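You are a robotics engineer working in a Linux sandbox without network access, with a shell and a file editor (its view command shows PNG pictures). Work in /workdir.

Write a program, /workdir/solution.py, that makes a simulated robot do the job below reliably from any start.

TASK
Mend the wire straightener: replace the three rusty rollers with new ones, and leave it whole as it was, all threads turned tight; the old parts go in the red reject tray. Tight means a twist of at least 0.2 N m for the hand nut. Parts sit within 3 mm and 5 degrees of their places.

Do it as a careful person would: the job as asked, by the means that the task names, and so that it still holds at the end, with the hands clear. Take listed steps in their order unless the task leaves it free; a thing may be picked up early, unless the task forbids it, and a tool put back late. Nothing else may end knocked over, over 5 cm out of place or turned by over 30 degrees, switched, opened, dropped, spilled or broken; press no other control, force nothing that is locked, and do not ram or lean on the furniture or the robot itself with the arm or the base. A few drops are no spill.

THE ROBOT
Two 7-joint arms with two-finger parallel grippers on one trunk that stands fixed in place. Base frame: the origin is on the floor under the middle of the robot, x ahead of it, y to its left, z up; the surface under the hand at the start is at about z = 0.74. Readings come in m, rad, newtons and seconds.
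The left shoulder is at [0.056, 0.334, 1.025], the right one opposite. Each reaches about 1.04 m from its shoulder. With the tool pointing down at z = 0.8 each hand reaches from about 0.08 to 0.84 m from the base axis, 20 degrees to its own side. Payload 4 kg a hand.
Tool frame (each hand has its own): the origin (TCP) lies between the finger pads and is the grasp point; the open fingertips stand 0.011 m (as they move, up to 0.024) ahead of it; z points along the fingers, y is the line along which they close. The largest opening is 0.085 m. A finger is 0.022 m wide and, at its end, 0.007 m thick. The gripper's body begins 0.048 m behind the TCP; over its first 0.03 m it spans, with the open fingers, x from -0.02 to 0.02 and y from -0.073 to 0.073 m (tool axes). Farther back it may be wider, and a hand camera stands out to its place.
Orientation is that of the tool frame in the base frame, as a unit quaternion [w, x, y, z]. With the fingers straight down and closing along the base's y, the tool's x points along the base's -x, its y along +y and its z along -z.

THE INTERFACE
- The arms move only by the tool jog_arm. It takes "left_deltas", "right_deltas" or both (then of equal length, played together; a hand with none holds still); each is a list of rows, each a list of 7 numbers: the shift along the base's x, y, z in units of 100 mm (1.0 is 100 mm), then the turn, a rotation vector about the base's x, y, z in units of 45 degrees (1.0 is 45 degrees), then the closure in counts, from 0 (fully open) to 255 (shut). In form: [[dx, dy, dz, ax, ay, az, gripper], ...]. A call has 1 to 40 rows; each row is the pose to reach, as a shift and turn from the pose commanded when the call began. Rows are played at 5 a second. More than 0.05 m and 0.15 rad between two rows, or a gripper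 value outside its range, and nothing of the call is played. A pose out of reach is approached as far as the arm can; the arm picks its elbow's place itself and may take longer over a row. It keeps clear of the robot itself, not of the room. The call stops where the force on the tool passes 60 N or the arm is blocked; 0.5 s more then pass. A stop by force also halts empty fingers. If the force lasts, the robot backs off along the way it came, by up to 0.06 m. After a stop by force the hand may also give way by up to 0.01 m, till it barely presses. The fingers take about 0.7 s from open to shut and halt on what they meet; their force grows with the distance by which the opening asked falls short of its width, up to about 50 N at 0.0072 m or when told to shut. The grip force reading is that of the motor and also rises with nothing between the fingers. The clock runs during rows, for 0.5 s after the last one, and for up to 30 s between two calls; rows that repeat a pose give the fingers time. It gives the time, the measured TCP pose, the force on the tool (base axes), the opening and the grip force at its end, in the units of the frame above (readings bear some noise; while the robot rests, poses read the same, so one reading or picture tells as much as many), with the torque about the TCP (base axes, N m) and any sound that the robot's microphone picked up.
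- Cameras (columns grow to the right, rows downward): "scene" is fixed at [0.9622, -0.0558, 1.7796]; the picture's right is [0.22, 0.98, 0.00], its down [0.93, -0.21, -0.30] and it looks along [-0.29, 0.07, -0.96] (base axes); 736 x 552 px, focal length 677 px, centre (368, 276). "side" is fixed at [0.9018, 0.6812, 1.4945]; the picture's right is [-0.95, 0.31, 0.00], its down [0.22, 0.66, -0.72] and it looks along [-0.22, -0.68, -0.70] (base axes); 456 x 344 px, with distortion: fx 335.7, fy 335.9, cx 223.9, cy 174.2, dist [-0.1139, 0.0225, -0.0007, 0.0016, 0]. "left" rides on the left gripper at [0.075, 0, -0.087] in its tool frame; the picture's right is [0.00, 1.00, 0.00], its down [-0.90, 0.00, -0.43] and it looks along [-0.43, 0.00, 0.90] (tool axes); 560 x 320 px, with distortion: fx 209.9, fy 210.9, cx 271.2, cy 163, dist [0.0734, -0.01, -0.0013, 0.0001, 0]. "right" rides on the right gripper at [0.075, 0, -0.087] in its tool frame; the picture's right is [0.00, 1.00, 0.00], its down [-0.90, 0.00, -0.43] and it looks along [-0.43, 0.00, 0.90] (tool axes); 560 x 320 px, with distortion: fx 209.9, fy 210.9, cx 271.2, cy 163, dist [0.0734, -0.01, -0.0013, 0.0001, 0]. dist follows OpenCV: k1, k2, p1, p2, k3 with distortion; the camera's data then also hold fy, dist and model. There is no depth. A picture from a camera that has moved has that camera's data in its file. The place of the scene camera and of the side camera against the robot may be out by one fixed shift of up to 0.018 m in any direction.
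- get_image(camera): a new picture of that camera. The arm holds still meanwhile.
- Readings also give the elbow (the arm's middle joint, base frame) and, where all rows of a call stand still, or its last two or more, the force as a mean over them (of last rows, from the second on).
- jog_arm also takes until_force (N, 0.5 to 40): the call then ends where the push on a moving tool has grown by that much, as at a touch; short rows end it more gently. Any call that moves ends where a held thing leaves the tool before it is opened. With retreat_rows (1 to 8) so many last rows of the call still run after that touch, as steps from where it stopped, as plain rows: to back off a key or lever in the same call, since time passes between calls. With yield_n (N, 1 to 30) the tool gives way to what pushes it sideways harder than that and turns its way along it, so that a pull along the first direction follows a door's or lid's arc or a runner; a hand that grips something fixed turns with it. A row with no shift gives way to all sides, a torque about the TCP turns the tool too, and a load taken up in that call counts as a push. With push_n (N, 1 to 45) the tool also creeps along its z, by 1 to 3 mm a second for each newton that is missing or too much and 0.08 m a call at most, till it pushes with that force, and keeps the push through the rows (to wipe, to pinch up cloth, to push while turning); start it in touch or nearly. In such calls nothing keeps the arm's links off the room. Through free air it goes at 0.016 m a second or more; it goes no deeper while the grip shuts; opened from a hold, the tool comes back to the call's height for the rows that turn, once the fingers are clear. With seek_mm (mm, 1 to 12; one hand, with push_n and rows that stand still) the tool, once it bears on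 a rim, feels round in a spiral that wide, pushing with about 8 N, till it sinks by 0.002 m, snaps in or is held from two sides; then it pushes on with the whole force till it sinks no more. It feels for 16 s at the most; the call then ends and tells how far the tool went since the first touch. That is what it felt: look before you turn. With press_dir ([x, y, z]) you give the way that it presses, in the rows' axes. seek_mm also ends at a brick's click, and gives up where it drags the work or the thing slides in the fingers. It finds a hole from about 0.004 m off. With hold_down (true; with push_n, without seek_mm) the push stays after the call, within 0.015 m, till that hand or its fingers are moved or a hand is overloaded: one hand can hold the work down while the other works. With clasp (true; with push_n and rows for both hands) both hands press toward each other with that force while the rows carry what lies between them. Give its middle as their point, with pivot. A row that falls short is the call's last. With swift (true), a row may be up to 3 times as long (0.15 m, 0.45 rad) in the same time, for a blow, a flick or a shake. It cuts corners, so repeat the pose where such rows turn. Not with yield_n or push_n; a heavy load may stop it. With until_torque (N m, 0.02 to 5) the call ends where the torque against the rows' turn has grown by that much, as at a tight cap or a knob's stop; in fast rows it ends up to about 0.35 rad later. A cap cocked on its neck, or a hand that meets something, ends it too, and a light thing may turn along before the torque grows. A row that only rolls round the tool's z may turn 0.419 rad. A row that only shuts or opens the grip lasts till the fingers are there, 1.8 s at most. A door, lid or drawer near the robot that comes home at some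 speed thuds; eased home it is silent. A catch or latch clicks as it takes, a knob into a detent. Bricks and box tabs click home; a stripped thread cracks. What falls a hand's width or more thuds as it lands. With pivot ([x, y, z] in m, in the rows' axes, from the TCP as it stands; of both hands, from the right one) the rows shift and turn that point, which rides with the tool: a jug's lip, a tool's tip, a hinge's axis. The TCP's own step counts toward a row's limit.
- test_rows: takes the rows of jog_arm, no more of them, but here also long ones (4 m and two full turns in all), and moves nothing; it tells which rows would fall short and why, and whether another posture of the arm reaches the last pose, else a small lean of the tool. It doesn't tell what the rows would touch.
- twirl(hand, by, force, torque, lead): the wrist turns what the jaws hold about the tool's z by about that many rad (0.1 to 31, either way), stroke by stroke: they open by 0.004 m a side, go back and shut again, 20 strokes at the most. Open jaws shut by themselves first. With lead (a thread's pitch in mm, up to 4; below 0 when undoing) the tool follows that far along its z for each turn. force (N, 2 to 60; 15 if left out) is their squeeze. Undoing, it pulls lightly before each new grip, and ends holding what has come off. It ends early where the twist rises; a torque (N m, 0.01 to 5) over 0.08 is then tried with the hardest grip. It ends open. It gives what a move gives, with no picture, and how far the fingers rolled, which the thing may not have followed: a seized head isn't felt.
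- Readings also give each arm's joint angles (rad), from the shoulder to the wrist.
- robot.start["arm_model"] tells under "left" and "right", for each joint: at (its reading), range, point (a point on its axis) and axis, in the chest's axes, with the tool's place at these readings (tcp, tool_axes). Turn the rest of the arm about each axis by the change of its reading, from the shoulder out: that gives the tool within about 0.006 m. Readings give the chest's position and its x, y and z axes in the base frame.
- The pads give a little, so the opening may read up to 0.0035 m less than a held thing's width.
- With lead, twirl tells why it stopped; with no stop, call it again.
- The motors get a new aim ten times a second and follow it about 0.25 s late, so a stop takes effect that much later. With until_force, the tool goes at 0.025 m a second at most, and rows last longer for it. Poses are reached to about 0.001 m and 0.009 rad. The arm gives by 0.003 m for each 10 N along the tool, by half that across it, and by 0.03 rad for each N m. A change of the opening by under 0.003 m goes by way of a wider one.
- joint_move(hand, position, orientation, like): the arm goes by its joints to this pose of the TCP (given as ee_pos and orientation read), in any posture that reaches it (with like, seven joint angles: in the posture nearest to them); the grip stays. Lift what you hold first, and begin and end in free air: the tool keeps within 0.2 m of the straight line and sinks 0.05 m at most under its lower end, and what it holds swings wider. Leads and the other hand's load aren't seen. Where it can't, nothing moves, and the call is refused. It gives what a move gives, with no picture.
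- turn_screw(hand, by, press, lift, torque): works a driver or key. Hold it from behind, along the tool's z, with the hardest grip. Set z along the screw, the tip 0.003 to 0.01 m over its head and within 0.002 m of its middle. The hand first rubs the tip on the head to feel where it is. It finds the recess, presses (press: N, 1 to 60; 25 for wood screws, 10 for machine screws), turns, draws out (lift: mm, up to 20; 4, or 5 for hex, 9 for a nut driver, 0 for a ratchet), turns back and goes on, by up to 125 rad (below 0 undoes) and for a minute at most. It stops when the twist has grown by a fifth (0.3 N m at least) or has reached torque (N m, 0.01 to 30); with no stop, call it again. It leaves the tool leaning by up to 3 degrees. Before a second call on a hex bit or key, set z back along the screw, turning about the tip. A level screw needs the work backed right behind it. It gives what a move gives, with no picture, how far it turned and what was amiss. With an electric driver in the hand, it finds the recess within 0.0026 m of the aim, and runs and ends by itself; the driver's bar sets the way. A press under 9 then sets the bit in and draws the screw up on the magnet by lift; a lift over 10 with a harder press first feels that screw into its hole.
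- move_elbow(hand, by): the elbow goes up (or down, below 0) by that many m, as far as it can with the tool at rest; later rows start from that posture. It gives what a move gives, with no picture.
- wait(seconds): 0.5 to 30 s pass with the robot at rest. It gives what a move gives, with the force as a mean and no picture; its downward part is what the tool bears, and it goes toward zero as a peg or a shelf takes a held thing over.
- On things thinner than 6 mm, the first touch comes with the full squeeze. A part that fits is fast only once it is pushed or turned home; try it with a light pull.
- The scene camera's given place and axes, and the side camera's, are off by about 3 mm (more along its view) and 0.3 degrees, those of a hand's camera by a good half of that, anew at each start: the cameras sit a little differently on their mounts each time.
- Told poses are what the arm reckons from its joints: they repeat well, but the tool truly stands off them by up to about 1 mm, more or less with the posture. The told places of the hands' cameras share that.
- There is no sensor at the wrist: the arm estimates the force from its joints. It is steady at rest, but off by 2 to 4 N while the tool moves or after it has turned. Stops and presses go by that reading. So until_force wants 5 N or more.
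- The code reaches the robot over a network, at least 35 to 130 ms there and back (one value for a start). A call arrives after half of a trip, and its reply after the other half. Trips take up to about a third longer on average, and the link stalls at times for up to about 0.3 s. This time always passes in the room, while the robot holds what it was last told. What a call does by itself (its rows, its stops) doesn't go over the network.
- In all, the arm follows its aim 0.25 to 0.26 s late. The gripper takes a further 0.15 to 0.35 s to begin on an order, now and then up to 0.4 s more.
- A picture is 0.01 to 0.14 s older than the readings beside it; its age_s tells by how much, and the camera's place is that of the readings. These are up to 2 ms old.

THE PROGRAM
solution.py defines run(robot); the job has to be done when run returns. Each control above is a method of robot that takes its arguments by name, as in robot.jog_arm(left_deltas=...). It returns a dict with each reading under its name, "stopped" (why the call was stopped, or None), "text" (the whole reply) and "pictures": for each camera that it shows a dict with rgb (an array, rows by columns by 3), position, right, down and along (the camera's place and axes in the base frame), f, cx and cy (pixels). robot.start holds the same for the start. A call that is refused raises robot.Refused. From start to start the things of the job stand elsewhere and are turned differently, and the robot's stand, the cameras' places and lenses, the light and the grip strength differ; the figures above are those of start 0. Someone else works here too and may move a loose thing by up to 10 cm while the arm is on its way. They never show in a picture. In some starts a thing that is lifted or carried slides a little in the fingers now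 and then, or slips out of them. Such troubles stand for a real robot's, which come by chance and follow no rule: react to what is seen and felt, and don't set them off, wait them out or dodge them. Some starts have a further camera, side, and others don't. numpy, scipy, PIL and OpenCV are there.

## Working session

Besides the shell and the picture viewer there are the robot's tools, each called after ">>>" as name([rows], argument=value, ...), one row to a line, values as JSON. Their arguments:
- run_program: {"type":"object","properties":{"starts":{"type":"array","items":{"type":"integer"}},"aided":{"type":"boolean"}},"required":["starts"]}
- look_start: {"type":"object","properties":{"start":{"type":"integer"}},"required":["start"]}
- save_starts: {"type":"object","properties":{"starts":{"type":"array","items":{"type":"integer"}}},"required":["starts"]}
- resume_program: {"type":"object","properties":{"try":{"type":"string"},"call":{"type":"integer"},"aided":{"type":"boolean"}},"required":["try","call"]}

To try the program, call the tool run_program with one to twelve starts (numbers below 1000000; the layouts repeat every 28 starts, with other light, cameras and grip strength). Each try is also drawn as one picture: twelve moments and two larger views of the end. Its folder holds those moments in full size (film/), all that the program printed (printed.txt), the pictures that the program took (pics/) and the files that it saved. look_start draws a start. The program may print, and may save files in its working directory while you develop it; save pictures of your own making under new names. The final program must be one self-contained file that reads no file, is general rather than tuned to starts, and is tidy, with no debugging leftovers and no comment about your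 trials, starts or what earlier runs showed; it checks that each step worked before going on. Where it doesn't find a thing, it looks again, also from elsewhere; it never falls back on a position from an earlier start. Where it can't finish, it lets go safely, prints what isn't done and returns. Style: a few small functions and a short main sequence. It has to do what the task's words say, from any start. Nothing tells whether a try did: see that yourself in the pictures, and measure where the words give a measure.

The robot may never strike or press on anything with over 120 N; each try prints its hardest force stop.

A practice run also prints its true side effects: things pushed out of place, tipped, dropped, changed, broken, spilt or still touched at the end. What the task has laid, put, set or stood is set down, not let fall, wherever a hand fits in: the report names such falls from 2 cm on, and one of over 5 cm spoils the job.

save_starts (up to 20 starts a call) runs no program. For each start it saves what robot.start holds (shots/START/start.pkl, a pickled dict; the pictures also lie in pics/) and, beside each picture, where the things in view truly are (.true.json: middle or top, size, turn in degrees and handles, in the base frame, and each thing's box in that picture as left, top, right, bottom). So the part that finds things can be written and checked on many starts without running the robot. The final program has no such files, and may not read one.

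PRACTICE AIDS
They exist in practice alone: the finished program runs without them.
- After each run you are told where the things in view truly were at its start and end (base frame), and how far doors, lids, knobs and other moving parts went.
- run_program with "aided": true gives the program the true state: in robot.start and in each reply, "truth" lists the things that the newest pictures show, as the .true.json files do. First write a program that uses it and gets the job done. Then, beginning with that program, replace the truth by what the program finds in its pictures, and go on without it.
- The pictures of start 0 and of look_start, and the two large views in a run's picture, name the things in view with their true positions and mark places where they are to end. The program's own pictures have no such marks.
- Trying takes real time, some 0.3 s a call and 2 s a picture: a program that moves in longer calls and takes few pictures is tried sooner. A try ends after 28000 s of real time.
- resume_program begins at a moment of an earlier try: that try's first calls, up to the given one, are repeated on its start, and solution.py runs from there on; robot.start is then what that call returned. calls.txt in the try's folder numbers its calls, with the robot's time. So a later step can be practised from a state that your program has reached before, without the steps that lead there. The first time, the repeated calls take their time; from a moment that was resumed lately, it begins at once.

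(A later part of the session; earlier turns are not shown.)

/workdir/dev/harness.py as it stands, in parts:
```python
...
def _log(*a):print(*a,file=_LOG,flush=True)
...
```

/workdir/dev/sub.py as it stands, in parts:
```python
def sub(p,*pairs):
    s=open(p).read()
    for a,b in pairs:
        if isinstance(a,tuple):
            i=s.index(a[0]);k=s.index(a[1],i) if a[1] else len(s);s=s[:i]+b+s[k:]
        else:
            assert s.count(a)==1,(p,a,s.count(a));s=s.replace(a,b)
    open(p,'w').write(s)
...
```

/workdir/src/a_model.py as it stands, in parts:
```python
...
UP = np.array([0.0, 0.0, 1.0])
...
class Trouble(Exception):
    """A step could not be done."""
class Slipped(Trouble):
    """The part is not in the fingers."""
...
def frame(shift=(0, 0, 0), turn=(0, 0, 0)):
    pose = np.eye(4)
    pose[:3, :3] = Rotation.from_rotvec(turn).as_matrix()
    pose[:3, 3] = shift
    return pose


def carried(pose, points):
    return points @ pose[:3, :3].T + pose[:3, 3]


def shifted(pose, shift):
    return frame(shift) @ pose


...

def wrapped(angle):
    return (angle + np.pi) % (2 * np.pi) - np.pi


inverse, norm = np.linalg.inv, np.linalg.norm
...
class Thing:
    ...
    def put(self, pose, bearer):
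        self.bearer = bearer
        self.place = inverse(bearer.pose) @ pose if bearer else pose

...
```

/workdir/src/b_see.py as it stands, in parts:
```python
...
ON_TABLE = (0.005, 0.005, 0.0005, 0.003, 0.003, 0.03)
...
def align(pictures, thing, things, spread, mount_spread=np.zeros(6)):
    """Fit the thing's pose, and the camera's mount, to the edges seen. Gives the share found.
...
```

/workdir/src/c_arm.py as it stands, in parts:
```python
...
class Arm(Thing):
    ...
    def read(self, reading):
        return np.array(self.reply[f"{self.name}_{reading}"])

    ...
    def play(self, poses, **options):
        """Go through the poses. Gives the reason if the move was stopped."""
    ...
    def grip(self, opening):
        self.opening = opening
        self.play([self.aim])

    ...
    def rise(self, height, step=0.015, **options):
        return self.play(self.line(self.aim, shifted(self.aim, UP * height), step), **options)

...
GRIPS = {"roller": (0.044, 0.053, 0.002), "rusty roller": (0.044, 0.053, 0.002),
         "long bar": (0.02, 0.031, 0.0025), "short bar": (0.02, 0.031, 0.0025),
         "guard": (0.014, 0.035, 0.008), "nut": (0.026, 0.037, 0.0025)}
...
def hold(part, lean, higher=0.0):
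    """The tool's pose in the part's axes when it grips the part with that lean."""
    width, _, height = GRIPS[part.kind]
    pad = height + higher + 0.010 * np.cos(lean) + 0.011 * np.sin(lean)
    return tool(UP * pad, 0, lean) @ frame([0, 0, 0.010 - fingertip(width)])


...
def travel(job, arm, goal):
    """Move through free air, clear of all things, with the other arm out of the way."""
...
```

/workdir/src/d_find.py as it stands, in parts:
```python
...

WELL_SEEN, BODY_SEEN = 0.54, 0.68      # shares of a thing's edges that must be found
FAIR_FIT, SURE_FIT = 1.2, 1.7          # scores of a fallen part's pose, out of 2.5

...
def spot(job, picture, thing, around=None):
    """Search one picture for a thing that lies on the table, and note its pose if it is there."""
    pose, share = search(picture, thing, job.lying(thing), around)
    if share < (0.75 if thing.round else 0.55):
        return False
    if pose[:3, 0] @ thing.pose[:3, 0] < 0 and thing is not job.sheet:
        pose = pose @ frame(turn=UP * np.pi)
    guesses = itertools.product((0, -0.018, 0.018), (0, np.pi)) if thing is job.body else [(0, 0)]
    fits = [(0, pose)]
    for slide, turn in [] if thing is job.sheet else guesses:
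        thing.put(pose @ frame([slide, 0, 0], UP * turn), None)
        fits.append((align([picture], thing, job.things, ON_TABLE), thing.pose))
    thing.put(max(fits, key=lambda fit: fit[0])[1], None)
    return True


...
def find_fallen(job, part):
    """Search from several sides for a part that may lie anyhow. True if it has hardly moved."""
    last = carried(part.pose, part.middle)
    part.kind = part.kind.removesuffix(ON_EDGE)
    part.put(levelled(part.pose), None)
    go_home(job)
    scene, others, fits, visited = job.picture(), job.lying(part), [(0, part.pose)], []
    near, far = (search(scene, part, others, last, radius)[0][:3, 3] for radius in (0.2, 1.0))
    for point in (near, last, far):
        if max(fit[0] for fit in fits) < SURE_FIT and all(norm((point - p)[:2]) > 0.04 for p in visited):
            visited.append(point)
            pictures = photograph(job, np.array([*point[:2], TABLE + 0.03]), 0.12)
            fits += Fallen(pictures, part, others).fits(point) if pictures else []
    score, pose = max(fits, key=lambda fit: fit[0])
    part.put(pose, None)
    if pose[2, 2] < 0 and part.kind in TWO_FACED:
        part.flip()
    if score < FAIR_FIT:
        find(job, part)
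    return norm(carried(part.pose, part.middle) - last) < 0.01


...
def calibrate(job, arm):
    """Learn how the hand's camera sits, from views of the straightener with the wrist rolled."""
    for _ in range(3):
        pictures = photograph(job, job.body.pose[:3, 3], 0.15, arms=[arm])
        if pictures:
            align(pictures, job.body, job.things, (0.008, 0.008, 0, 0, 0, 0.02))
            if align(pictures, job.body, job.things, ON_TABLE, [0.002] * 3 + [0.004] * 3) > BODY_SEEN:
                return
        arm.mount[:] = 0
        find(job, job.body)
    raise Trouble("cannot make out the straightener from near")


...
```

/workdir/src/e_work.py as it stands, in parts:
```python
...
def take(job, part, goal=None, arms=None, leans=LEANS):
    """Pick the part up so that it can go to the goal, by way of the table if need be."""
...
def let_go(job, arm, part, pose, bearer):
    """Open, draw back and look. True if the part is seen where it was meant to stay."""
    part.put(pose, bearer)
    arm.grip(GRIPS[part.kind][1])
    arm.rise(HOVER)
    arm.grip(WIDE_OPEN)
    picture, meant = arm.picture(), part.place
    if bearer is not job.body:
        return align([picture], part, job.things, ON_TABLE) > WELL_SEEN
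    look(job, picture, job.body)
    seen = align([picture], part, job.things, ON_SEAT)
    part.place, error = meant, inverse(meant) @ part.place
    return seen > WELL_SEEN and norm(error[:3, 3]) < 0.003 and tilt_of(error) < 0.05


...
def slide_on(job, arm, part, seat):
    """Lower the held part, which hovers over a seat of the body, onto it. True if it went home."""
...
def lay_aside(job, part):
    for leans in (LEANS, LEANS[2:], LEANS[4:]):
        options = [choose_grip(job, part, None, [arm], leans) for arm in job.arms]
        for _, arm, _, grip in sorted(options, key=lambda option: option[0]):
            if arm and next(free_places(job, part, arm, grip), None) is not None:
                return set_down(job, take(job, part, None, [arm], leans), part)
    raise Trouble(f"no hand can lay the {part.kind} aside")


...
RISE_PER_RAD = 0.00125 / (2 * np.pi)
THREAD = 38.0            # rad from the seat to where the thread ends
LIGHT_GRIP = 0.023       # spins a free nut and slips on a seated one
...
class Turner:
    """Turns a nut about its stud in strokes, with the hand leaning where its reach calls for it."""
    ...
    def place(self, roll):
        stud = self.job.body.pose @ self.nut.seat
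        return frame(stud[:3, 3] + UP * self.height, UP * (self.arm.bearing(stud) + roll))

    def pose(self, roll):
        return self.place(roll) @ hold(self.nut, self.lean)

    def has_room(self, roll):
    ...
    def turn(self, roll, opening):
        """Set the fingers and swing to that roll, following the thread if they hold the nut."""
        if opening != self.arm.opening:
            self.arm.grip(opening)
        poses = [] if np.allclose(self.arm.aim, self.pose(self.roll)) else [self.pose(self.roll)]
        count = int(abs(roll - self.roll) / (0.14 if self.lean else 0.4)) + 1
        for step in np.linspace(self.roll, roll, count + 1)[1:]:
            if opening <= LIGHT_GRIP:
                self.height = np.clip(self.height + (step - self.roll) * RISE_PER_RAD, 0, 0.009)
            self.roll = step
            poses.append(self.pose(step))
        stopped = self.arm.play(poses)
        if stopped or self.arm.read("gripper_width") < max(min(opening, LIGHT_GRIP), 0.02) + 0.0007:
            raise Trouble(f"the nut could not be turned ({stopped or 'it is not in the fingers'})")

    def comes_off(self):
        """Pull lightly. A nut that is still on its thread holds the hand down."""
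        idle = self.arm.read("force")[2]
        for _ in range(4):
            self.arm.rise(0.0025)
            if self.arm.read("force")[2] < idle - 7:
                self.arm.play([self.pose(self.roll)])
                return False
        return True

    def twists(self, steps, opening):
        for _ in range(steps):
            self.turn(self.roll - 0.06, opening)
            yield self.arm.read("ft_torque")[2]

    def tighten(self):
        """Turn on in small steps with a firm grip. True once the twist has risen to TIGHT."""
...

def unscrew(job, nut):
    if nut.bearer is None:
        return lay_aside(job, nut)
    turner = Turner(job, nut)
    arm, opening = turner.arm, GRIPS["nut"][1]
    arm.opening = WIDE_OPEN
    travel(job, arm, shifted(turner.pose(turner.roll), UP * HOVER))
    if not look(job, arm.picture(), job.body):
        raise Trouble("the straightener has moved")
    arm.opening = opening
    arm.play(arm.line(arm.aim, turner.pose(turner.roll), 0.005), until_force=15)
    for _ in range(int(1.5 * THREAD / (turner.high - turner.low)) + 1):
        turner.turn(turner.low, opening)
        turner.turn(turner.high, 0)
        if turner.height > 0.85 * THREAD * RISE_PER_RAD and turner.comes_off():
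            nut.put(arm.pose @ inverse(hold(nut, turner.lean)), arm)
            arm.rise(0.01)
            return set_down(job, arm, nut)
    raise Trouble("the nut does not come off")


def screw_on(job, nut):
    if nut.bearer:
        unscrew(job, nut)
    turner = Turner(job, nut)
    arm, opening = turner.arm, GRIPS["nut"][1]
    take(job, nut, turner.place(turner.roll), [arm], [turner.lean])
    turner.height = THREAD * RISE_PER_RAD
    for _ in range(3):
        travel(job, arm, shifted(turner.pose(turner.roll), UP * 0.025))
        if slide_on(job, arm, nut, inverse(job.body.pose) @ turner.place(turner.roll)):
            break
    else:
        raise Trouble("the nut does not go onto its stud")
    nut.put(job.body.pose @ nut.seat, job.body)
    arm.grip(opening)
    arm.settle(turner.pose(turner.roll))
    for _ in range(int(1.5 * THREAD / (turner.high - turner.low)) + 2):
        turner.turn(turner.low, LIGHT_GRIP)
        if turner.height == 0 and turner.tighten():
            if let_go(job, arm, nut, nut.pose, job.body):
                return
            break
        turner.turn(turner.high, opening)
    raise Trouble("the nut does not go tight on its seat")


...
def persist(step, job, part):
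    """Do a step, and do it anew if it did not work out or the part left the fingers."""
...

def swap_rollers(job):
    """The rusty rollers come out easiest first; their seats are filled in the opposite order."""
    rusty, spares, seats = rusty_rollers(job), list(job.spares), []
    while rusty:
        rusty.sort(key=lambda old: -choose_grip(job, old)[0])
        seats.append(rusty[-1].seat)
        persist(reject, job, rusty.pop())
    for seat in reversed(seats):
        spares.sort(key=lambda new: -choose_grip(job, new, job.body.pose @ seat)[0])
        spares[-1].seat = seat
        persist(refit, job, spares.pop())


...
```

```bash
cd /workdir && cat > dev/qs.py <<'E'
import re,sys,glob,collections,numpy as np
D=collections.defaultdict(list)
for pat in sys.argv[1:]:
  for f in glob.glob(f'runs/{pat}/log.txt'):
    for l in open(f):
        m=re.match(r'\s+align#\d+ (\S+) (.*) q([\d.]+) moved \[(.*?)\] \[(.*?)\] err (\[.*?\]|None)',l)
        if m and not m[1].startswith(('spot','refine')):
            w='<'.join(m[1].split('<')[:2]);e=np.array(m[6][1:-1].split(),float) if m[6]!='None' else np.zeros(6)
            D[w,m[2]].append((float(m[3]),np.linalg.norm(np.array(m[4].split(),float)),np.linalg.norm(np.array(m[5].split(),float)[:2]),np.linalg.norm(e[:2])))
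for k in sorted(D):
    a=np.array(D[k]);print('%-26s %-13s n%3d q min %.2f %.2f med %.2f | moved max %.1f tilt %.1f | err max %.1f'%(*k,len(a),*np.sort(np.r_[a[:,0],9])[:2],np.median(a[:,0]),*a[:,1:].max(0)))
E
python3 dev/qs.py '013_*' '009_*'
```

```text
calibrate<survey           body          n 48 q min 0.41 0.43 med 0.76 | moved max 12.2 tilt 0.6 | err max 3.9
find_fallen<look_round     short bar     n  3 q min 0.27 0.38 med 0.38 | moved max 3.9 tilt 7.9 | err max 7.4
find_fallen<take_apart     short bar     n  3 q min 0.39 0.50 med 0.50 | moved max 5.0 tilt 13.9 | err max 13.1
let_go<give_up             nut           n  1 q min 0.58 9.00 med 0.58 | moved max 4.6 tilt 0.0 | err max 2.0
let_go<refit               guard         n  9 q min 0.64 0.64 med 0.68 | moved max 2.2 tilt 1.0 | err max 2.0
let_go<refit               long bar      n  9 q min 0.78 0.78 med 0.85 | moved max 0.5 tilt 0.3 | err max 1.9
let_go<refit               roller        n 27 q min 0.81 0.84 med 0.92 | moved max 1.6 tilt 0.3 | err max 2.0
let_go<refit               short bar     n  9 q min 0.78 0.80 med 0.87 | moved max 0.8 tilt 0.4 | err max 1.6
let_go<screw_on            nut           n 16 q min 0.81 0.81 med 0.85 | moved max 1.0 tilt 0.1 | err max 1.3
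let_go<set_down            guard         n 10 q min 0.62 0.65 med 0.71 | moved max 1.7 tilt 0.2 | err max 1.6
let_go<set_down            long bar      n 10 q min 0.83 0.83 med 0.89 | moved max 1.4 tilt 0.1 | err max 1.8
let_go<set_down            nut           n 21 q min 0.75 0.77 med 0.85 | moved max 1.5 tilt 0.0 | err max 1.6
let_go<set_down            roller        n  4 q min 0.85 0.87 med 0.87 | moved max 1.3 tilt 0.0 | err max 1.0
let_go<set_down            rusty roller  n 27 q min 0.75 0.79 med 0.82 | moved max 2.5 tilt 0.1 | err max 2.3
let_go<set_down            short bar     n  9 q min 0.83 0.86 med 0.87 | moved max 1.2 tilt 0.1 | err max 1.6
look<let_go                body          n 70 q min 0.69 0.71 med 0.83 | moved max 2.1 tilt 0.5 | err max 2.0
look<reach_for             body          n 57 q min 0.75 0.76 med 0.87 | moved max 2.3 tilt 0.4 | err max 1.9
look<reach_for             guard         n 10 q min 0.60 0.61 med 0.69 | moved max 1.0 tilt 0.2 | err max 1.9
look<reach_for             long bar      n  9 q min 0.82 0.82 med 0.88 | moved max 0.8 tilt 0.1 | err max 1.6
look<reach_for             nut           n 17 q min 0.75 0.78 med 0.86 | moved max 0.5 tilt 0.0 | err max 1.6
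look<reach_for             roller        n 26 q min 0.74 0.78 med 0.89 | moved max 3.1 tilt 0.1 | err max 1.9
look<reach_for             short bar     n  9 q min 0.82 0.85 med 0.88 | moved max 0.9 tilt 0.1 | err max 1.9
look<rusty_rollers         body          n  9 q min 0.86 0.87 med 0.89 | moved max 0.9 tilt 0.1 | err max 1.6
look<set_down              tray          n 27 q min 0.63 0.67 med 0.76 | moved max 3.6 tilt 0.5 | err max 0.0
look<slide_on              body          n 73 q min 0.69 0.71 med 0.81 | moved max 2.4 tilt 0.4 | err max 2.7
look<unscrew               body          n 28 q min 0.64 0.65 med 0.77 | moved max 2.5 tilt 0.6 | err max 2.2
look_round<reach_for       board         n  8 q min 0.00 0.71 med 0.80 | moved max 1.9 tilt 0.2 | err max 0.0
look_round<reach_for       body          n  8 q min 0.00 0.00 med 0.64 | moved max 1.7 tilt 0.2 | err max 2.7
look_round<reach_for       roller        n  7 q min 0.54 0.79 med 0.81 | moved max 10.8 tilt 15.6 | err max 2.4
look_round<reach_for       short bar     n  1 q min 0.48 9.00 med 0.48 | moved max 4.0 tilt 18.8 | err max 0.4
set_down<lay_aside         guard         n 10 q min 0.58 0.58 med 0.63 | moved max 2.5 tilt 1.4 | err max 2.1
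set_down<lay_aside         long bar      n 10 q min 0.84 0.85 med 0.91 | moved max 1.2 tilt 0.5 | err max 2.0
set_down<lay_aside         short bar     n  9 q min 0.86 0.86 med 0.89 | moved max 1.2 tilt 0.7 | err max 1.7
set_down<reject            rusty roller  n 27 q min 0.75 0.76 med 0.79 | moved max 2.9 tilt 1.3 | err max 2.5
set_down<take              roller        n  4 q min 0.76 0.77 med 0.81 | moved max 3.8 tilt 2.6 | err max 1.3
set_down<unscrew           nut           n 22 q min 0.76 0.78 med 0.90 | moved max 4.5 tilt 2.1 | err max 1.8
slide_on<refit             guard         n  9 q min 0.57 0.59 med 0.62 | moved max 3.0 tilt 1.1 | err max 2.6
slide_on<refit             long bar      n  9 q min 0.66 0.72 med 0.74 | moved max 1.7 tilt 1.4 | err max 1.7
slide_on<refit             roller        n 29 q min 0.69 0.70 med 0.85 | moved max 3.0 tilt 4.8 | err max 2.5
slide_on<refit             short bar     n  9 q min 0.62 0.68 med 0.82 | moved max 2.0 tilt 1.5 | err max 1.9
slide_on<screw_on          nut           n 17 q min 0.75 0.80 med 0.89 | moved max 2.0 tilt 1.1 | err max 1.6
survey<                    body          n 12 q min 0.78 0.78 med 0.85 | moved max 0.0 tilt 0.0 | err max 1.3
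```

```bash
cd /workdir && cat dev/sub.py && cat > t.py <<'E'
exec(open('dev/sub.py').read())
sub(D,("WELL_SEEN, BODY_SEEN = 0.54, 0.68      # shares of a thing's edges that must be found\nFAIR_FIT, SURE_FIT = 1.2, 1.7          # scores",
       "WELL_SEEN, BODY_SEEN, FULLY_SEEN = 0.54, 0.61, 0.68    # shares of a thing's edges to be found\nFAIR_FIT, SURE_FIT = 1.2, 1.7                          # scores"),
  ("[0.002] * 3 + [0.004] * 3) > BODY_SEEN","[0.002] * 3 + [0.004] * 3) > FULLY_SEEN"),
  ('''    if pose[:3, 0] @ thing.pose[:3, 0] < 0 and thing is not job.sheet:
        pose = pose @ frame(turn=UP * np.pi)
''','''    if thing is not job.sheet:
        pose = headed_like(thing.pose, pose)
'''),
  ('''    last = carried(part.pose, part.middle)
    part.kind''','''    before, last = part.pose, carried(part.pose, part.middle)
    part.kind'''),
  ('''    part.put(pose, None)
    if pose[2, 2] < 0''','''    part.put(headed_like(before, pose), None)
    if pose[2, 2] < 0'''))
sub(A,('''def wrapped(angle):''','''def headed_like(model, pose):
    """The pose, turned end for end if that brings it nearer to the model."""
    return pose @ frame(turn=UP * np.pi * (pose[:3, 0] @ model[:3, 0] < 0))


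def wrapped(angle):'''))
sub(E,('''        return align([picture], part, job.things, ON_TABLE) > WELL_SEEN
''','''        return align([picture], part, job.things, ON_TABLE) > WELL_SEEN or find_fallen(job, part)
'''),
 (('    def comes_off(self):','    def twists('),'''    def comes_off(self):
        """Pull lightly. A nut that is still on its thread holds the hand down."""
        for _ in range(3):
            height = self.arm.pose[2, 3]
            self.arm.rise(0.006)
            if self.arm.pose[2, 3] < height + 0.0015:
                self.arm.play([self.pose(self.roll)])
                return False
        return True

'''),
 ('''        return self.place(roll) @ hold(self.nut, self.lean)
''','''        in_hand = self.nut.bearer is self.arm
        return self.place(roll) @ (inverse(self.nut.place) if in_hand else hold(self.nut, self.lean))
'''),
 ('''        if stopped or self.arm.read("gripper_width") < max(min(opening, LIGHT_GRIP), 0.02) + 0.0007:
            raise Trouble(f"the nut could not be turned ({stopped or 'it is not in the fingers'})")
''','''        if self.arm.read("gripper_width") < np.clip(opening, 0.02, LIGHT_GRIP) + 0.0007:
            raise Slipped("the nut is not in the fingers")
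        if stopped:
            raise Trouble(f"the nut could not be turned ({stopped})")
'''),
 ('''def unscrew(job, nut):
    if nut.bearer is None:
        return lay_aside(job, nut)
''','''def on_stud(job, nut):
    return norm((nut.pose - job.body.pose @ nut.seat)[:2, 3]) < 0.006


def unscrew(job, nut):
    if not on_stud(job, nut):
        return lay_aside(job, nut)
    nut.put(job.body.pose @ nut.seat, job.body)
'''),
 ('''            arm.rise(0.01)
            return set_down''','''            return set_down'''),
 ('''    if nut.bearer:
        unscrew''','''    if on_stud(job, nut):
        unscrew'''),
 (('''    nut.put(job.body.pose @ nut.seat, job.body)
    arm.grip(opening)''','''    raise Trouble("the nut does not go tight'''),'''    turner.turn(turner.low, 0)
    nut.put(job.body.pose @ nut.seat, job.body)
    for _ in range(int(1.5 * THREAD / (turner.high - turner.low)) + 1):
        turner.turn(turner.high, opening)
        turner.turn(turner.low, LIGHT_GRIP)
        if turner.height == 0 and turner.tighten():
            if let_go(job, arm, nut, nut.pose, job.body):
                return
            break
'''),
 ('''        persist(reject, job, rusty.pop())
''','''        discard(job, rusty.pop())
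'''),
 ('''def swap_rollers(job):''','''def discard(job, old):
    """Put an old roller in the tray. One that lies there beyond the fingers' reach may stay."""
    try:
        persist(reject, job, old)
    except Trouble:
        if old.bearer in job.arms or np.any(abs(inverse(job.tray.pose) @ old.pose)[:3, 3] > (0.09, 0.055, 0.04)):
            raise


def swap_rollers(job):'''))
E
python3 t.py && sed -n '/^class Turner/,/^# ---.*the job/p' src/e_work.py; cat dev/build.py
```

```text
def sub(p,*pairs):
    s=open(p).read()
    for a,b in pairs:
        if isinstance(a,tuple):
            i=s.index(a[0]);k=s.index(a[1],i) if a[1] else len(s);s=s[:i]+b+s[k:]
        else:
            assert s.count(a)==1,(p,a,s.count(a));s=s.replace(a,b)
    open(p,'w').write(s)
A,B,C,D,E=['/workdir/src/'+n+'.py' for n in ('a_model','b_see','c_arm','d_find','e_work')]
class Turner:
    """Turns a nut about its stud in strokes, with the hand leaning where its reach calls for it."""

    def __init__(self, job, nut):
        self.job, self.nut, self.height = job, nut, 0.0
        plans = []
        for self.lean, self.arm in itertools.product(LEANS[:6], job.arms):
            for free, rolls in itertools.groupby(np.linspace(-2.8, 2.8, 57), self.has_room):
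                rolls = list(rolls)
                if free and len(rolls) > 8:
                    worth = rolls[-1] - rolls[0] - self.lean - self.arm.stretch(self.pose(rolls[0]))
                    plans.append((worth, self.lean, self.arm, rolls[0], rolls[-1]))
        if not plans:
            raise Trouble("no hand can turn the nut")
        _, self.lean, self.arm, self.low, self.high = max(plans, key=lambda plan: plan[0])
        self.roll = (self.low + self.high) / 2

    def place(self, roll):
        stud = self.job.body.pose @ self.nut.seat
        return frame(stud[:3, 3] + UP * self.height, UP * (self.arm.bearing(stud) + roll))

    def pose(self, roll):
        in_hand = self.nut.bearer is self.arm
        return self.place(roll) @ (inverse(self.nut.place) if in_hand else hold(self.nut, self.lean))

    def has_room(self, roll):
        pose = self.pose(roll)
        return (workable(self.arm, pose) and self.arm.reaches(pose, 0.715)
                and hand_gap(self.job, self.nut, pose) > 0.0015)

    def turn(self, roll, opening):
        """Set the fingers and swing to that roll, following the thread if they hold the nut."""
        if opening != self.arm.opening:
            self.arm.grip(opening)
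        poses = [] if np.allclose(self.arm.aim, self.pose(self.roll)) else [self.pose(self.roll)]
        count = int(abs(roll - self.roll) / (0.14 if self.lean else 0.4)) + 1
        for step in np.linspace(self.roll, roll, count + 1)[1:]:
            if opening <= LIGHT_GRIP:
                self.height = np.clip(self.height + (step - self.roll) * RISE_PER_RAD, 0, 0.009)
            self.roll = step
            poses.append(self.pose(step))
        stopped = self.arm.play(poses)
        if self.arm.read("gripper_width") < np.clip(opening, 0.02, LIGHT_GRIP) + 0.0007:
            raise Slipped("the nut is not in the fingers")
        if stopped:
            raise Trouble(f"the nut could not be turned ({stopped})")

    def comes_off(self):
        """Pull lightly. A nut that is still on its thread holds the hand down."""
        for _ in range(3):
            height = self.arm.pose[2, 3]
            self.arm.rise(0.006)
            if self.arm.pose[2, 3] < height + 0.0015:
                self.arm.play([self.pose(self.roll)])
                return False
        return True

    def twists(self, steps, opening):
        for _ in range(steps):
            self.turn(self.roll - 0.06, opening)
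            yield self.arm.read("ft_torque")[2]

    def tighten(self):
        """Turn on in small steps with a firm grip. True once the twist has risen to TIGHT."""
        self.turn(min(self.high, self.low + 1.3), GRIPS["nut"][1])
        idle, felt = np.mean(list(self.twists(5, GRIPS["nut"][1]))[1:]), []
        for twist in self.twists(int((self.roll - self.low) / 0.06), 0):
            felt.append(twist - idle)
            if len(felt) > 5 and np.mean(felt[-3:]) > TIGHT:
                return True
        return False


def on_stud(job, nut):
    return norm((nut.pose - job.body.pose @ nut.seat)[:2, 3]) < 0.006


def unscrew(job, nut):
    if not on_stud(job, nut):
        return lay_aside(job, nut)
    nut.put(job.body.pose @ nut.seat, job.body)
    turner = Turner(job, nut)
    arm, opening = turner.arm, GRIPS["nut"][1]
    arm.opening = WIDE_OPEN
    travel(job, arm, shifted(turner.pose(turner.roll), UP * HOVER))
    if not look(job, arm.picture(), job.body):
        raise Trouble("the straightener has moved")
    arm.opening = opening
    arm.play(arm.line(arm.aim, turner.pose(turner.roll), 0.005), until_force=15)
    for _ in range(int(1.5 * THREAD / (turner.high - turner.low)) + 1):
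        turner.turn(turner.low, opening)
        turner.turn(turner.high, 0)
        if turner.height > 0.85 * THREAD * RISE_PER_RAD and turner.comes_off():
            nut.put(arm.pose @ inverse(hold(nut, turner.lean)), arm)
            return set_down(job, arm, nut)
    raise Trouble("the nut does not come off")


def screw_on(job, nut):
    if on_stud(job, nut):
        unscrew(job, nut)
    turner = Turner(job, nut)
    arm, opening = turner.arm, GRIPS["nut"][1]
    take(job, nut, turner.place(turner.roll), [arm], [turner.lean])
    turner.height = THREAD * RISE_PER_RAD
    for _ in range(3):
        travel(job, arm, shifted(turner.pose(turner.roll), UP * 0.025))
        if slide_on(job, arm, nut, inverse(job.body.pose) @ turner.place(turner.roll)):
            break
    else:
        raise Trouble("the nut does not go onto its stud")
    turner.turn(turner.low, 0)
    nut.put(job.body.pose @ nut.seat, job.body)
    for _ in range(int(1.5 * THREAD / (turner.high - turner.low)) + 1):
        turner.turn(turner.high, opening)
        turner.turn(turner.low, LIGHT_GRIP)
        if turner.height == 0 and turner.tighten():
            if let_go(job, arm, nut, nut.pose, job.body):
                return
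            break
    raise Trouble("the nut does not go tight on its seat")


# ---------------------------------------------------------------- the job
import sys,glob,pickle,zlib,base64,argparse
ap=argparse.ArgumentParser();ap.add_argument('--fallback',type=int,default=0);ap.add_argument('--stop',type=int,default=0);ap.add_argument('--final',action='store_true');ap.add_argument('--resume',nargs=3);ap.add_argument('--extra');a=ap.parse_args()
s='\n\n\n'.join(open(f).read().strip('\n') for f in sorted(glob.glob('/workdir/src/*.py')))+'\n'
if not a.final:
    r=None
    if a.resume:
        S=pickle.load(open(glob.glob(f'/workdir/runs/{a.resume[0]}/rec.pkl')[0],'rb'))['states'];st=S[a.resume[1] if a.resume[1]=='end' else int(a.resume[1])]
        r=(base64.b64encode(zlib.compress(pickle.dumps(st))).decode(),a.resume[2])
    s+=open('/workdir/dev/harness.py').read()+f'_FALLBACK={a.fallback};_STOP_AFTER={a.stop};_RESUME={r!r}\n'+(open(a.extra).read() if a.extra else '')
compile(s,'s','exec');open('/workdir/solution.py','w').write(s)
```

```bash
cd /workdir && cat > t.py <<'E'
exec(open('dev/sub.py').read())
sub(E,(('def screw_on(job, nut):','''    for _ in range(int(1.5 * THREAD / (turner.high - turner.low)) + 1):
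        turner.turn(turner.high, opening)'''),'''def start_thread(job, nut, turner):
    """Set the nut on its stud, and give it a first turn before letting go."""
    arm = take(job, nut, turner.place(turner.roll), [turner.arm], [turner.lean])
    turner.height = THREAD * RISE_PER_RAD
    for _ in range(3):
        travel(job, arm, shifted(turner.pose(turner.roll), UP * 0.025))
        if slide_on(job, arm, nut, inverse(job.body.pose) @ turner.place(turner.roll)):
            nut.put(turner.place(turner.roll), arm)
            turner.turn(max(turner.low, turner.roll - 1.5), 0)
            return nut.put(job.body.pose @ nut.seat, job.body)
    raise Trouble("the nut does not go onto its stud")


def screw_on(job, nut):
    if on_stud(job, nut):
        unscrew(job, nut)
    turner = Turner(job, nut)
    arm, opening = turner.arm, GRIPS["nut"][1]
    start_thread(job, nut, turner)
'''))
E
python3 t.py; grep STEP runs/013_start20/log.txt | head -3
cat > dev/x_thread.py <<'E'
def exp(job,nut):
    turner=Turner(job,nut)
    arm = take(job, nut, turner.place(turner.roll), [turner.arm], [turner.lean])
    turner.height = THREAD * RISE_PER_RAD
    def tr(t):_log('## ',t,[(x['centre'],x['tilt'],x['yaw']) for x in _H['truth'] if x['name']=='hand nut'])
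    travel(job, arm, shifted(turner.pose(turner.roll), UP * 0.025))
    slide_on(job, arm, nut, inverse(job.body.pose) @ turner.place(turner.roll))
    nut.put(turner.place(turner.roll), arm);tr('on')
    for d in (0,.4,.5,.6,1.2):
        turner.turn(turner.roll-d,0);tr(d)
        z=arm.pose[2,3];arm.rise(.003);tr('pull');free=arm.pose[2,3]>z+.001;arm.play([turner.pose(turner.roll)])
        if not free:break
    nut.put(job.body.pose @ nut.seat, job.body)
    turner.turn(turner.high,.037);tr('open')
    turner.turn(turner.low,LIGHT_GRIP);tr('light')
E
N=$(grep STEP runs/013_start20/log.txt | sed -n 2p | awk '{print $NF}'); echo $N
python3 dev/build.py --resume 013_start20 $N "
for a in job.arms: a.note(job.robot.start)
exp(job,T[16])" --extra dev/x_thread.py
```

```text
== STEP unscrew nut 16 call 23
== STEP unscrew nut 17 call 71
== STEP lay_aside guard 15 call 121
71
```

>>> resume_program(try="013_start20", call=71, aided=true)

```text
start 20: the program ran to its end; ended at 211 s after 20 calls; force stops 0; side effects: straight nut is still touched; picture: runs/014_start20/film.png
truly, at the start (base frame, m): straightener body middle [0.692, 0.053, 0.775], turned -92.0 degrees; grooved roller middle [0.716, 0.145, 0.773], turned -92.0 degrees; grooved roller middle [1.017, 0.303, 0.749], turned 55.0 degrees; grooved roller middle [0.597, 0.264, 0.749], turned 173.0 degrees; grooved roller middle [0.672, 0.053, 0.773], turned -92.0 degrees; grooved roller middle [0.71, 0.021, 0.773], turned -92.0 degrees; grooved roller middle [0.669, -0.008, 0.773], turned -92.0 degrees; grooved roller middle [0.803, 0.196, 0.749], turned -18.0 degrees; long keeper bar middle [0.712, 0.052, 0.788], turned -92.0 degrees; short keeper bar middle [0.672, 0.053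, 0.788], turned -92.0 degrees; roller guard middle [0.692, 0.053, 0.809], turned -92.0 degrees; hand nut middle [0.698, 0.198, 0.808], turned -92.0 degrees; hand nut middle [0.685, -0.092, 0.808], turned -92.0 degrees; rusty roller middle [0.674, 0.115, 0.773], turned -93.0 degrees; rusty roller middle [0.713, 0.083, 0.773], turned -92.0 degrees; rusty roller middle [0.708, -0.041, 0.773], turned -92.0 degrees
truly, at the end (base frame, m): straightener body middle [0.692, 0.053, 0.775], turned -92.0 degrees; grooved roller middle [0.716, 0.145, 0.773], turned -92.0 degrees; grooved roller middle [1.017, 0.303, 0.749], turned 55.0 degrees; grooved roller middle [0.597, 0.264, 0.749], turned 173.0 degrees; grooved roller middle [0.672, 0.053, 0.773], turned -93.0 degrees; grooved roller middle [0.71, 0.021, 0.773], turned -92.0 degrees; grooved roller middle [0.669, -0.008, 0.773], turned -92.0 degrees; grooved roller middle [0.803, 0.196, 0.749], turned -18.0 degrees; long keeper bar middle [0.712, 0.052, 0.788], turned -92.0 degrees; short keeper bar middle [0.672, 0.053, 0.788], turned -92.0 degrees; roller guard middle [0.692, 0.053, 0.809], turned -92.0 degrees; hand nut middle [0.698, 0.197, 0.814], turned -150.0 degrees; hand nut middle [0.685, -0.092, 0.808], turned -92.0 degrees; rusty roller middle [0.674, 0.115, 0.773], turned -93.0 degrees; rusty roller middle [0.713, 0.083, 0.773], turned -92.0 degrees; rusty roller middle [0.708, -0.041, 0.773], turned -92.0 degrees
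```

```bash
cd /workdir && cut -c1-190 runs/014_start20/log.txt | tail -28
```

```text
74 t184 r344 L travel<seize<take n2  [560.3 179.3 801.1] w37.2 F [ 1.7 -0.3  0.5] Tz 0.06 
75 t186 r345 L seize<take<exp n7 {'until_force': 15} [560.4 180.5 765.8] w37.2 F [-0.2  0.2  0.9] Tz -0.09 
76 t188 r346 L grip<seize<take n1  [560.5 180.1 766.2] w24.8 F [-0.2  0.7 -0.2] Tz -0.15 
77 t189 r347 L rise<seize<take n3  [560.3 179.6 786.7] w24.8 F [-1.4  0.8 -1.1] Tz -0.27 
78 t191 r350 L travel<exp<<module> n7  [698.  196.5 858.6] w24.8 F [ 0.7 -0.3 -0.8] Tz -0.11 
79 t191 r351 L slide_on<exp<<module> PIC
    align#1 slide_on<exp<<module> nut q0.81 moved [-1.1 -0.6  0.3] [0.  0.1 0. ] err [-0.2 -0.8 -0.4  0.   0.4  0. ] cpu 0.0
    align#2 look<slide_on<exp body q0.70 moved [0. 0. 0.] [-0.1 -0.  -0. ] err [ 0.2 -1.6  0.5 -0.3  0.1  0. ] cpu 0.5
80 t193 r354 L settle<slide_on<exp n1  [699.1 196.3 842.1] w24.8 F [-1.4 -0.9  0.3] Tz -0.10 
81 t194 r359 L rise<lower<slide_on n4 {'until_force': 8} [698.2 197.3 832.8] w24.8 F [0.8 1.4 1.4] Tz 0.01 STOP stopped in row 4 (left hand): the force on the tool changed by as much as was 
##  on [([0.698, 0.197, 0.815], 0, -168.0), ([0.685, -0.092, 0.808], 0, -92.0)]
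82 t196 r363 L turn<exp<<module> n2  [698.2 197.3 832.8] w24.8 F [1.  1.3 0.3] Tz 0.03 
##  0 [([0.698, 0.197, 0.815], 0, -168.0), ([0.685, -0.092, 0.808], 0, -92.0)]
83 t196 r366 L rise<exp<<module> n1  [698.3 197.  836.2] w24.8 F [-0.3  1.6  0.1] Tz -0.14 
##  pull [([0.698, 0.197, 0.818], 0, -168.0), ([0.685, -0.092, 0.808], 0, -92.0)]
84 t197 r368 L exp<<module><<module> n1  [698.3 197.2 832.9] w24.8 F [1.8 1.7 0.6] Tz -0.12 
85 t198 r372 L turn<exp<<module> n2  [698.2 197.1 832.9] w24.8 F [0.6 1.3 0.6] Tz -0.02 
##  0.4 [([0.698, 0.197, 0.815], 0, 169.0), ([0.685, -0.092, 0.808], 0, -92.0)]
86 t199 r375 L rise<exp<<module> n1  [698.2 197.1 832.9] w24.8 F [ 2.   1.5 -5.4] Tz -0.01 
##  pull [([0.698, 0.197, 0.815], 0, 169.0), ([0.685, -0.092, 0.808], 0, -92.0)]
87 t200 r378 L exp<<module><<module> n1  [698.2 197.1 832.9] w24.8 F [-0.2  1.8 -1. ] Tz 0.03 
88 t201 r380 L grip<turn<exp n1  [698.6 197.  833. ] w36.8 F [0.  0.1 1.4] Tz 0.08 
89 t204 r382 L turn<exp<<module> n9  [698.4 196.3 834. ] w36.8 F [-0.6  4.8 -0.7] Tz 0.00 
##  open [([0.698, 0.197, 0.815], 0, 169.0), ([0.685, -0.092, 0.808], 0, -92.0)]
90 t206 r386 L grip<turn<exp n1  [698.6 196.9 833.9] w25.2 F [ 1.5  6.1 -0.5] Tz 0.00 
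91 t211 r412 L turn<exp<<module> n14  [698.3 197.7 832.6] w24.8 F [ 0.5  8.  -1.2] Tz -0.21 
##  light [([0.698, 0.197, 0.814], 0, -150.0), ([0.685, -0.092, 0.808], 0, -92.0)]
END real 412
```

```bash
cd /workdir && cat > t.py <<'E'
exec(open('dev/sub.py').read())
sub(E,(('def start_thread(job, nut, turner):','def screw_on('),'''def start_thread(job, nut, turner):
    """Set the nut on its stud and turn it, without letting go, till the thread holds it."""
    middle = turner.roll
    arm = take(job, nut, turner.place(middle), [turner.arm], [turner.lean])
    for _ in range(3):
        turner.roll, turner.height = middle, THREAD * RISE_PER_RAD
        travel(job, arm, shifted(turner.pose(middle), UP * 0.025))
        if slide_on(job, arm, nut, inverse(job.body.pose) @ turner.place(middle)):
            nut.put(turner.place(middle), arm)
            turner.turn(max(turner.low, middle - 1.2), 0)
            if not turner.comes_off():
                return nut.put(job.body.pose @ nut.seat, job.body)
    raise Trouble("the nut does not go onto its stud")


'''))
E
python3 t.py; python3 dev/build.py; timeout 550 python3 dev/mock.py 0 2>&1 | tail -5
```

```text
0 Stopped: the nut does not go onto its stud. Not done: put_together, go_home
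   sim 825 grip 445 calls 454 pics 92 cpu 92 Nr0.7/2.0 Nl0.0/5.6 gu lo sh:l0.2 ru ru ru:l0.4 ro:l0.4 ro:r0.2 ro:r0.5 lo sh gu Nr0.7/2.0 nu:r0.6 <<the nut does not go onto its stud>> Nr0.7/2.0 nu:r0.6 <<the nut does not go onto its stud>> Nr0.7/2.0 nu:r0.6 <<the nut does not go onto its stud>> Nr0.7/2.0 nu:r0.6 <<the nut does not go onto its stud>> Nr0.7/2.0 nu:r0.6 <<the nut does not go onto its stud>> Nr0.7/2.0 nu:r0.6
```

```bash
cd /workdir && cat dev/mock.py
```

```text
import pickle,glob,time,sys,traceback
for f in sorted(glob.glob('src/*.py')):exec(compile(open(f).read(),f,'exec'))
np.set_printoptions(precision=3,suppress=True,linewidth=200)
LAY=pickle.load(open('dev/layouts.pkl','rb'))
class Mock:
    class Refused(Exception):pass
    def __init__(s,i):
        st=pickle.load(open(f'shots/{i}/start.pkl','rb'));s.pics=st['pictures']
        for d in glob.glob(f'runs/004_start{i}'):s.pics=dict(s.pics,scene=pickle.load(open(d+'/pics.pkl','rb'))[0]['pictures']['scene'])
        s.pose={h:frame(st[h+'_ee_pos'],Rotation.from_quat(np.roll(st[h+'_orientation'],-1)).as_rotvec()) for h in('left','right')}
        s.w={'left':.0853,'right':.0853};s.t=0;s.tg=0;s.calls=0;s.npic=0;s.tw=0;s.start=s.reply();s.worst=(1,)
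    def reply(s,**k):
        r={'stopped':None,'clock':s.t,'pictures':s.pics,'text':''}
        for h in s.pose:
            r[h+'_ee_pos']=s.pose[h][:3,3].copy();r[h+'_orientation']=np.roll(Rotation.from_matrix(s.pose[h][:3,:3]).as_quat(),1)
            r[h+'_gripper_width']=s.w[h];r[h+'_ft_torque']=[0,0,s.tw];r[h+'_force']=[0,0,0];r[h+'_mean force']=[0,0,0]
        r.update(k);return r
    def get_image(s,camera):s.npic+=1;s.t+=.3;return s.reply()
    def wait(s,seconds):s.t+=seconds;return s.reply()
    def joint_move(s,hand,position,orientation,like=None):
        s.pose[hand]=frame(position,Rotation.from_quat(np.roll(orientation,-1)).as_rotvec());s.t+=4;return s.reply()
    def jog_arm(s,left_deltas=None,right_deltas=None,**o):
        h='left' if left_deltas else 'right';rows=np.array(left_deltas or right_deltas);P=s.pose[h];prev=P;s.calls+=1
        arm=JOB.arms[h=='right'];stop=None
        for r in rows:
            Q=frame(turn=r[3:6]*np.pi/4)@P;Q[:3,3]=P[:3,3]+r[:3]/10
            d=inverse(prev)@Q;a=turn_of(d)
            assert 0<=r[6]<=255
            assert norm(d[:3,3])<=.05 and (norm(a)<=.15 or (norm(a)<=.419 and norm(a[:2])<1e-3 and norm(d[:3,3])<.0005)),('row',d[:3,3],a)
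            assert arm.stretch(Q)<.735 or s.calls<3,('reach',arm.stretch(Q))
            dt=max(.2,norm(a)/1.22,norm(d[:3,3])/.025 if 'until_force' in o else 0);s.t+=dt;s.tg+=dt*(r[6]>180);prev=Q
        s.t+=.6;s.tg+=.6*(r[6]>180);s.pose[h]=Q;w=.0853*(1-r[6]/255);s.tw=0
        tip=carried(Q,np.array([0,0,.014]))
        near=[t for t in JOB.things if t.kind in GRIPS and (t.bearer is arm or norm(carried(t.pose,UP*(GRIPS[t.kind][2]+.01))-tip)<.016)]
        if near:
            w=max(w,GRIPS[near[0].kind][0])
            if near[0].kind=='nut' and r[6]>250:s.tw=.6
        s.w[h]=w
        return s.reply(stopped=stop)
_Job=Job
class Job(_Job):
    def __init__(s,r):
        global JOB;JOB=s;_Job.__init__(s,r)
def align(pictures,thing,things,*a,**k):return .9
def spot(job,picture,thing,around=None):
    if thing in job.spares:
        n=L['new'][job.spares.index(thing)];c=np.array(n['centre']);t=np.radians(n['tilt']);ax=np.zeros(3)
        if t>.1:
            l=carried(inverse(L['board']),c);out=np.array([0,np.sign(l[1]),0.]) if abs(l[1])-.035>abs(l[0])-.115 else np.array([np.sign(l[0]),0,0.])
            ax=np.cross(UP,L['board'][:3,:3]@out)*t
        thing.put(frame(c,ax)@frame(-UP*.009),None)
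    else:thing.put(L[thing.kind]@frame(turn=UP*np.pi*(thing.kind=='body')*0),None)
    return True
def _rusty(job):
    photograph(job,job.body.pose[:3,3],.16)
    for k in (1,3,4):job.rollers[k].kind='rusty roller'
    return [job.rollers[k] for k in (1,3,4)]
misfit=lambda *a:0;rusty_rollers=_rusty;notice_changes=lambda j:0
_low=Arm.lower
def _lower(s,d):
    _low(s,d-(.012 if sys._getframe(1).f_code.co_name=='set_down' else .003));return 'touch'
Arm.lower=_lower
_take=take
def take(job,part,*a,**k):
    arm=_take(job,part,*a,**k);NOTE.append('%s:%s%.1f'%(part.kind[:2],arm.name[0],tilt_of(arm.pose)) if tilt_of(arm.pose)>.1 else part.kind[:2]);return arm
_T=Turner
class Turner(_T):
    def __init__(s,j,n):_T.__init__(s,j,n);NOTE.append('N%s%.1f/%.1f'%(s.arm.name[0],s.lean,s.high-s.low))
_eh=empty_hands
def empty_hands(j):
    f=sys._getframe(1).f_locals.get('failure')
    if f:NOTE.append('<<%s>>'%f)
    _eh(j)
if __name__=='__main__':
  exec(open('dev/viz.py').read());IMS=[]
  for i in map(int,sys.argv[1:]) if sys.argv[1:] else range(28):
    L=LAY[i];r=Mock(i);t=time.process_time();NOTE=[];print(i,end=' ')
    try:run(r)
    except Exception:print(traceback.format_exc()[-500:])
    print('   sim %.0f grip %.0f calls %d pics %d cpu %.0f'%(r.t,r.tg,r.calls,r.npic,time.process_time()-t),*NOTE,flush=True)
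    IMS.append(label(plan(JOB),str(i)))
  if len(IMS)<7:mont(IMS,2,'v/m.png')
```

```bash
cd /workdir && sed -i "s/^_eh=empty_hands/Turner.comes_off=lambda s:sys._getframe(1).f_code.co_name=='unscrew' and _T.comes_off(s)\n_eh=empty_hands/" dev/mock.py && timeout 550 python3 dev/mock.py 0 2>&1 | tail -5; python3 dev/build.py
```

```text
0 The rollers are replaced and the straightener is whole and tight.
   sim 873 grip 385 calls 419 pics 62 cpu 75 Nr0.7/2.0 Nl0.0/5.6 gu lo sh:l0.2 ru ru ru:l0.4 ro:l0.4 ro:r0.2 ro:r0.5 lo sh gu Nr0.7/2.0 nu:r0.6 Nl0.0/5.6 nu
```

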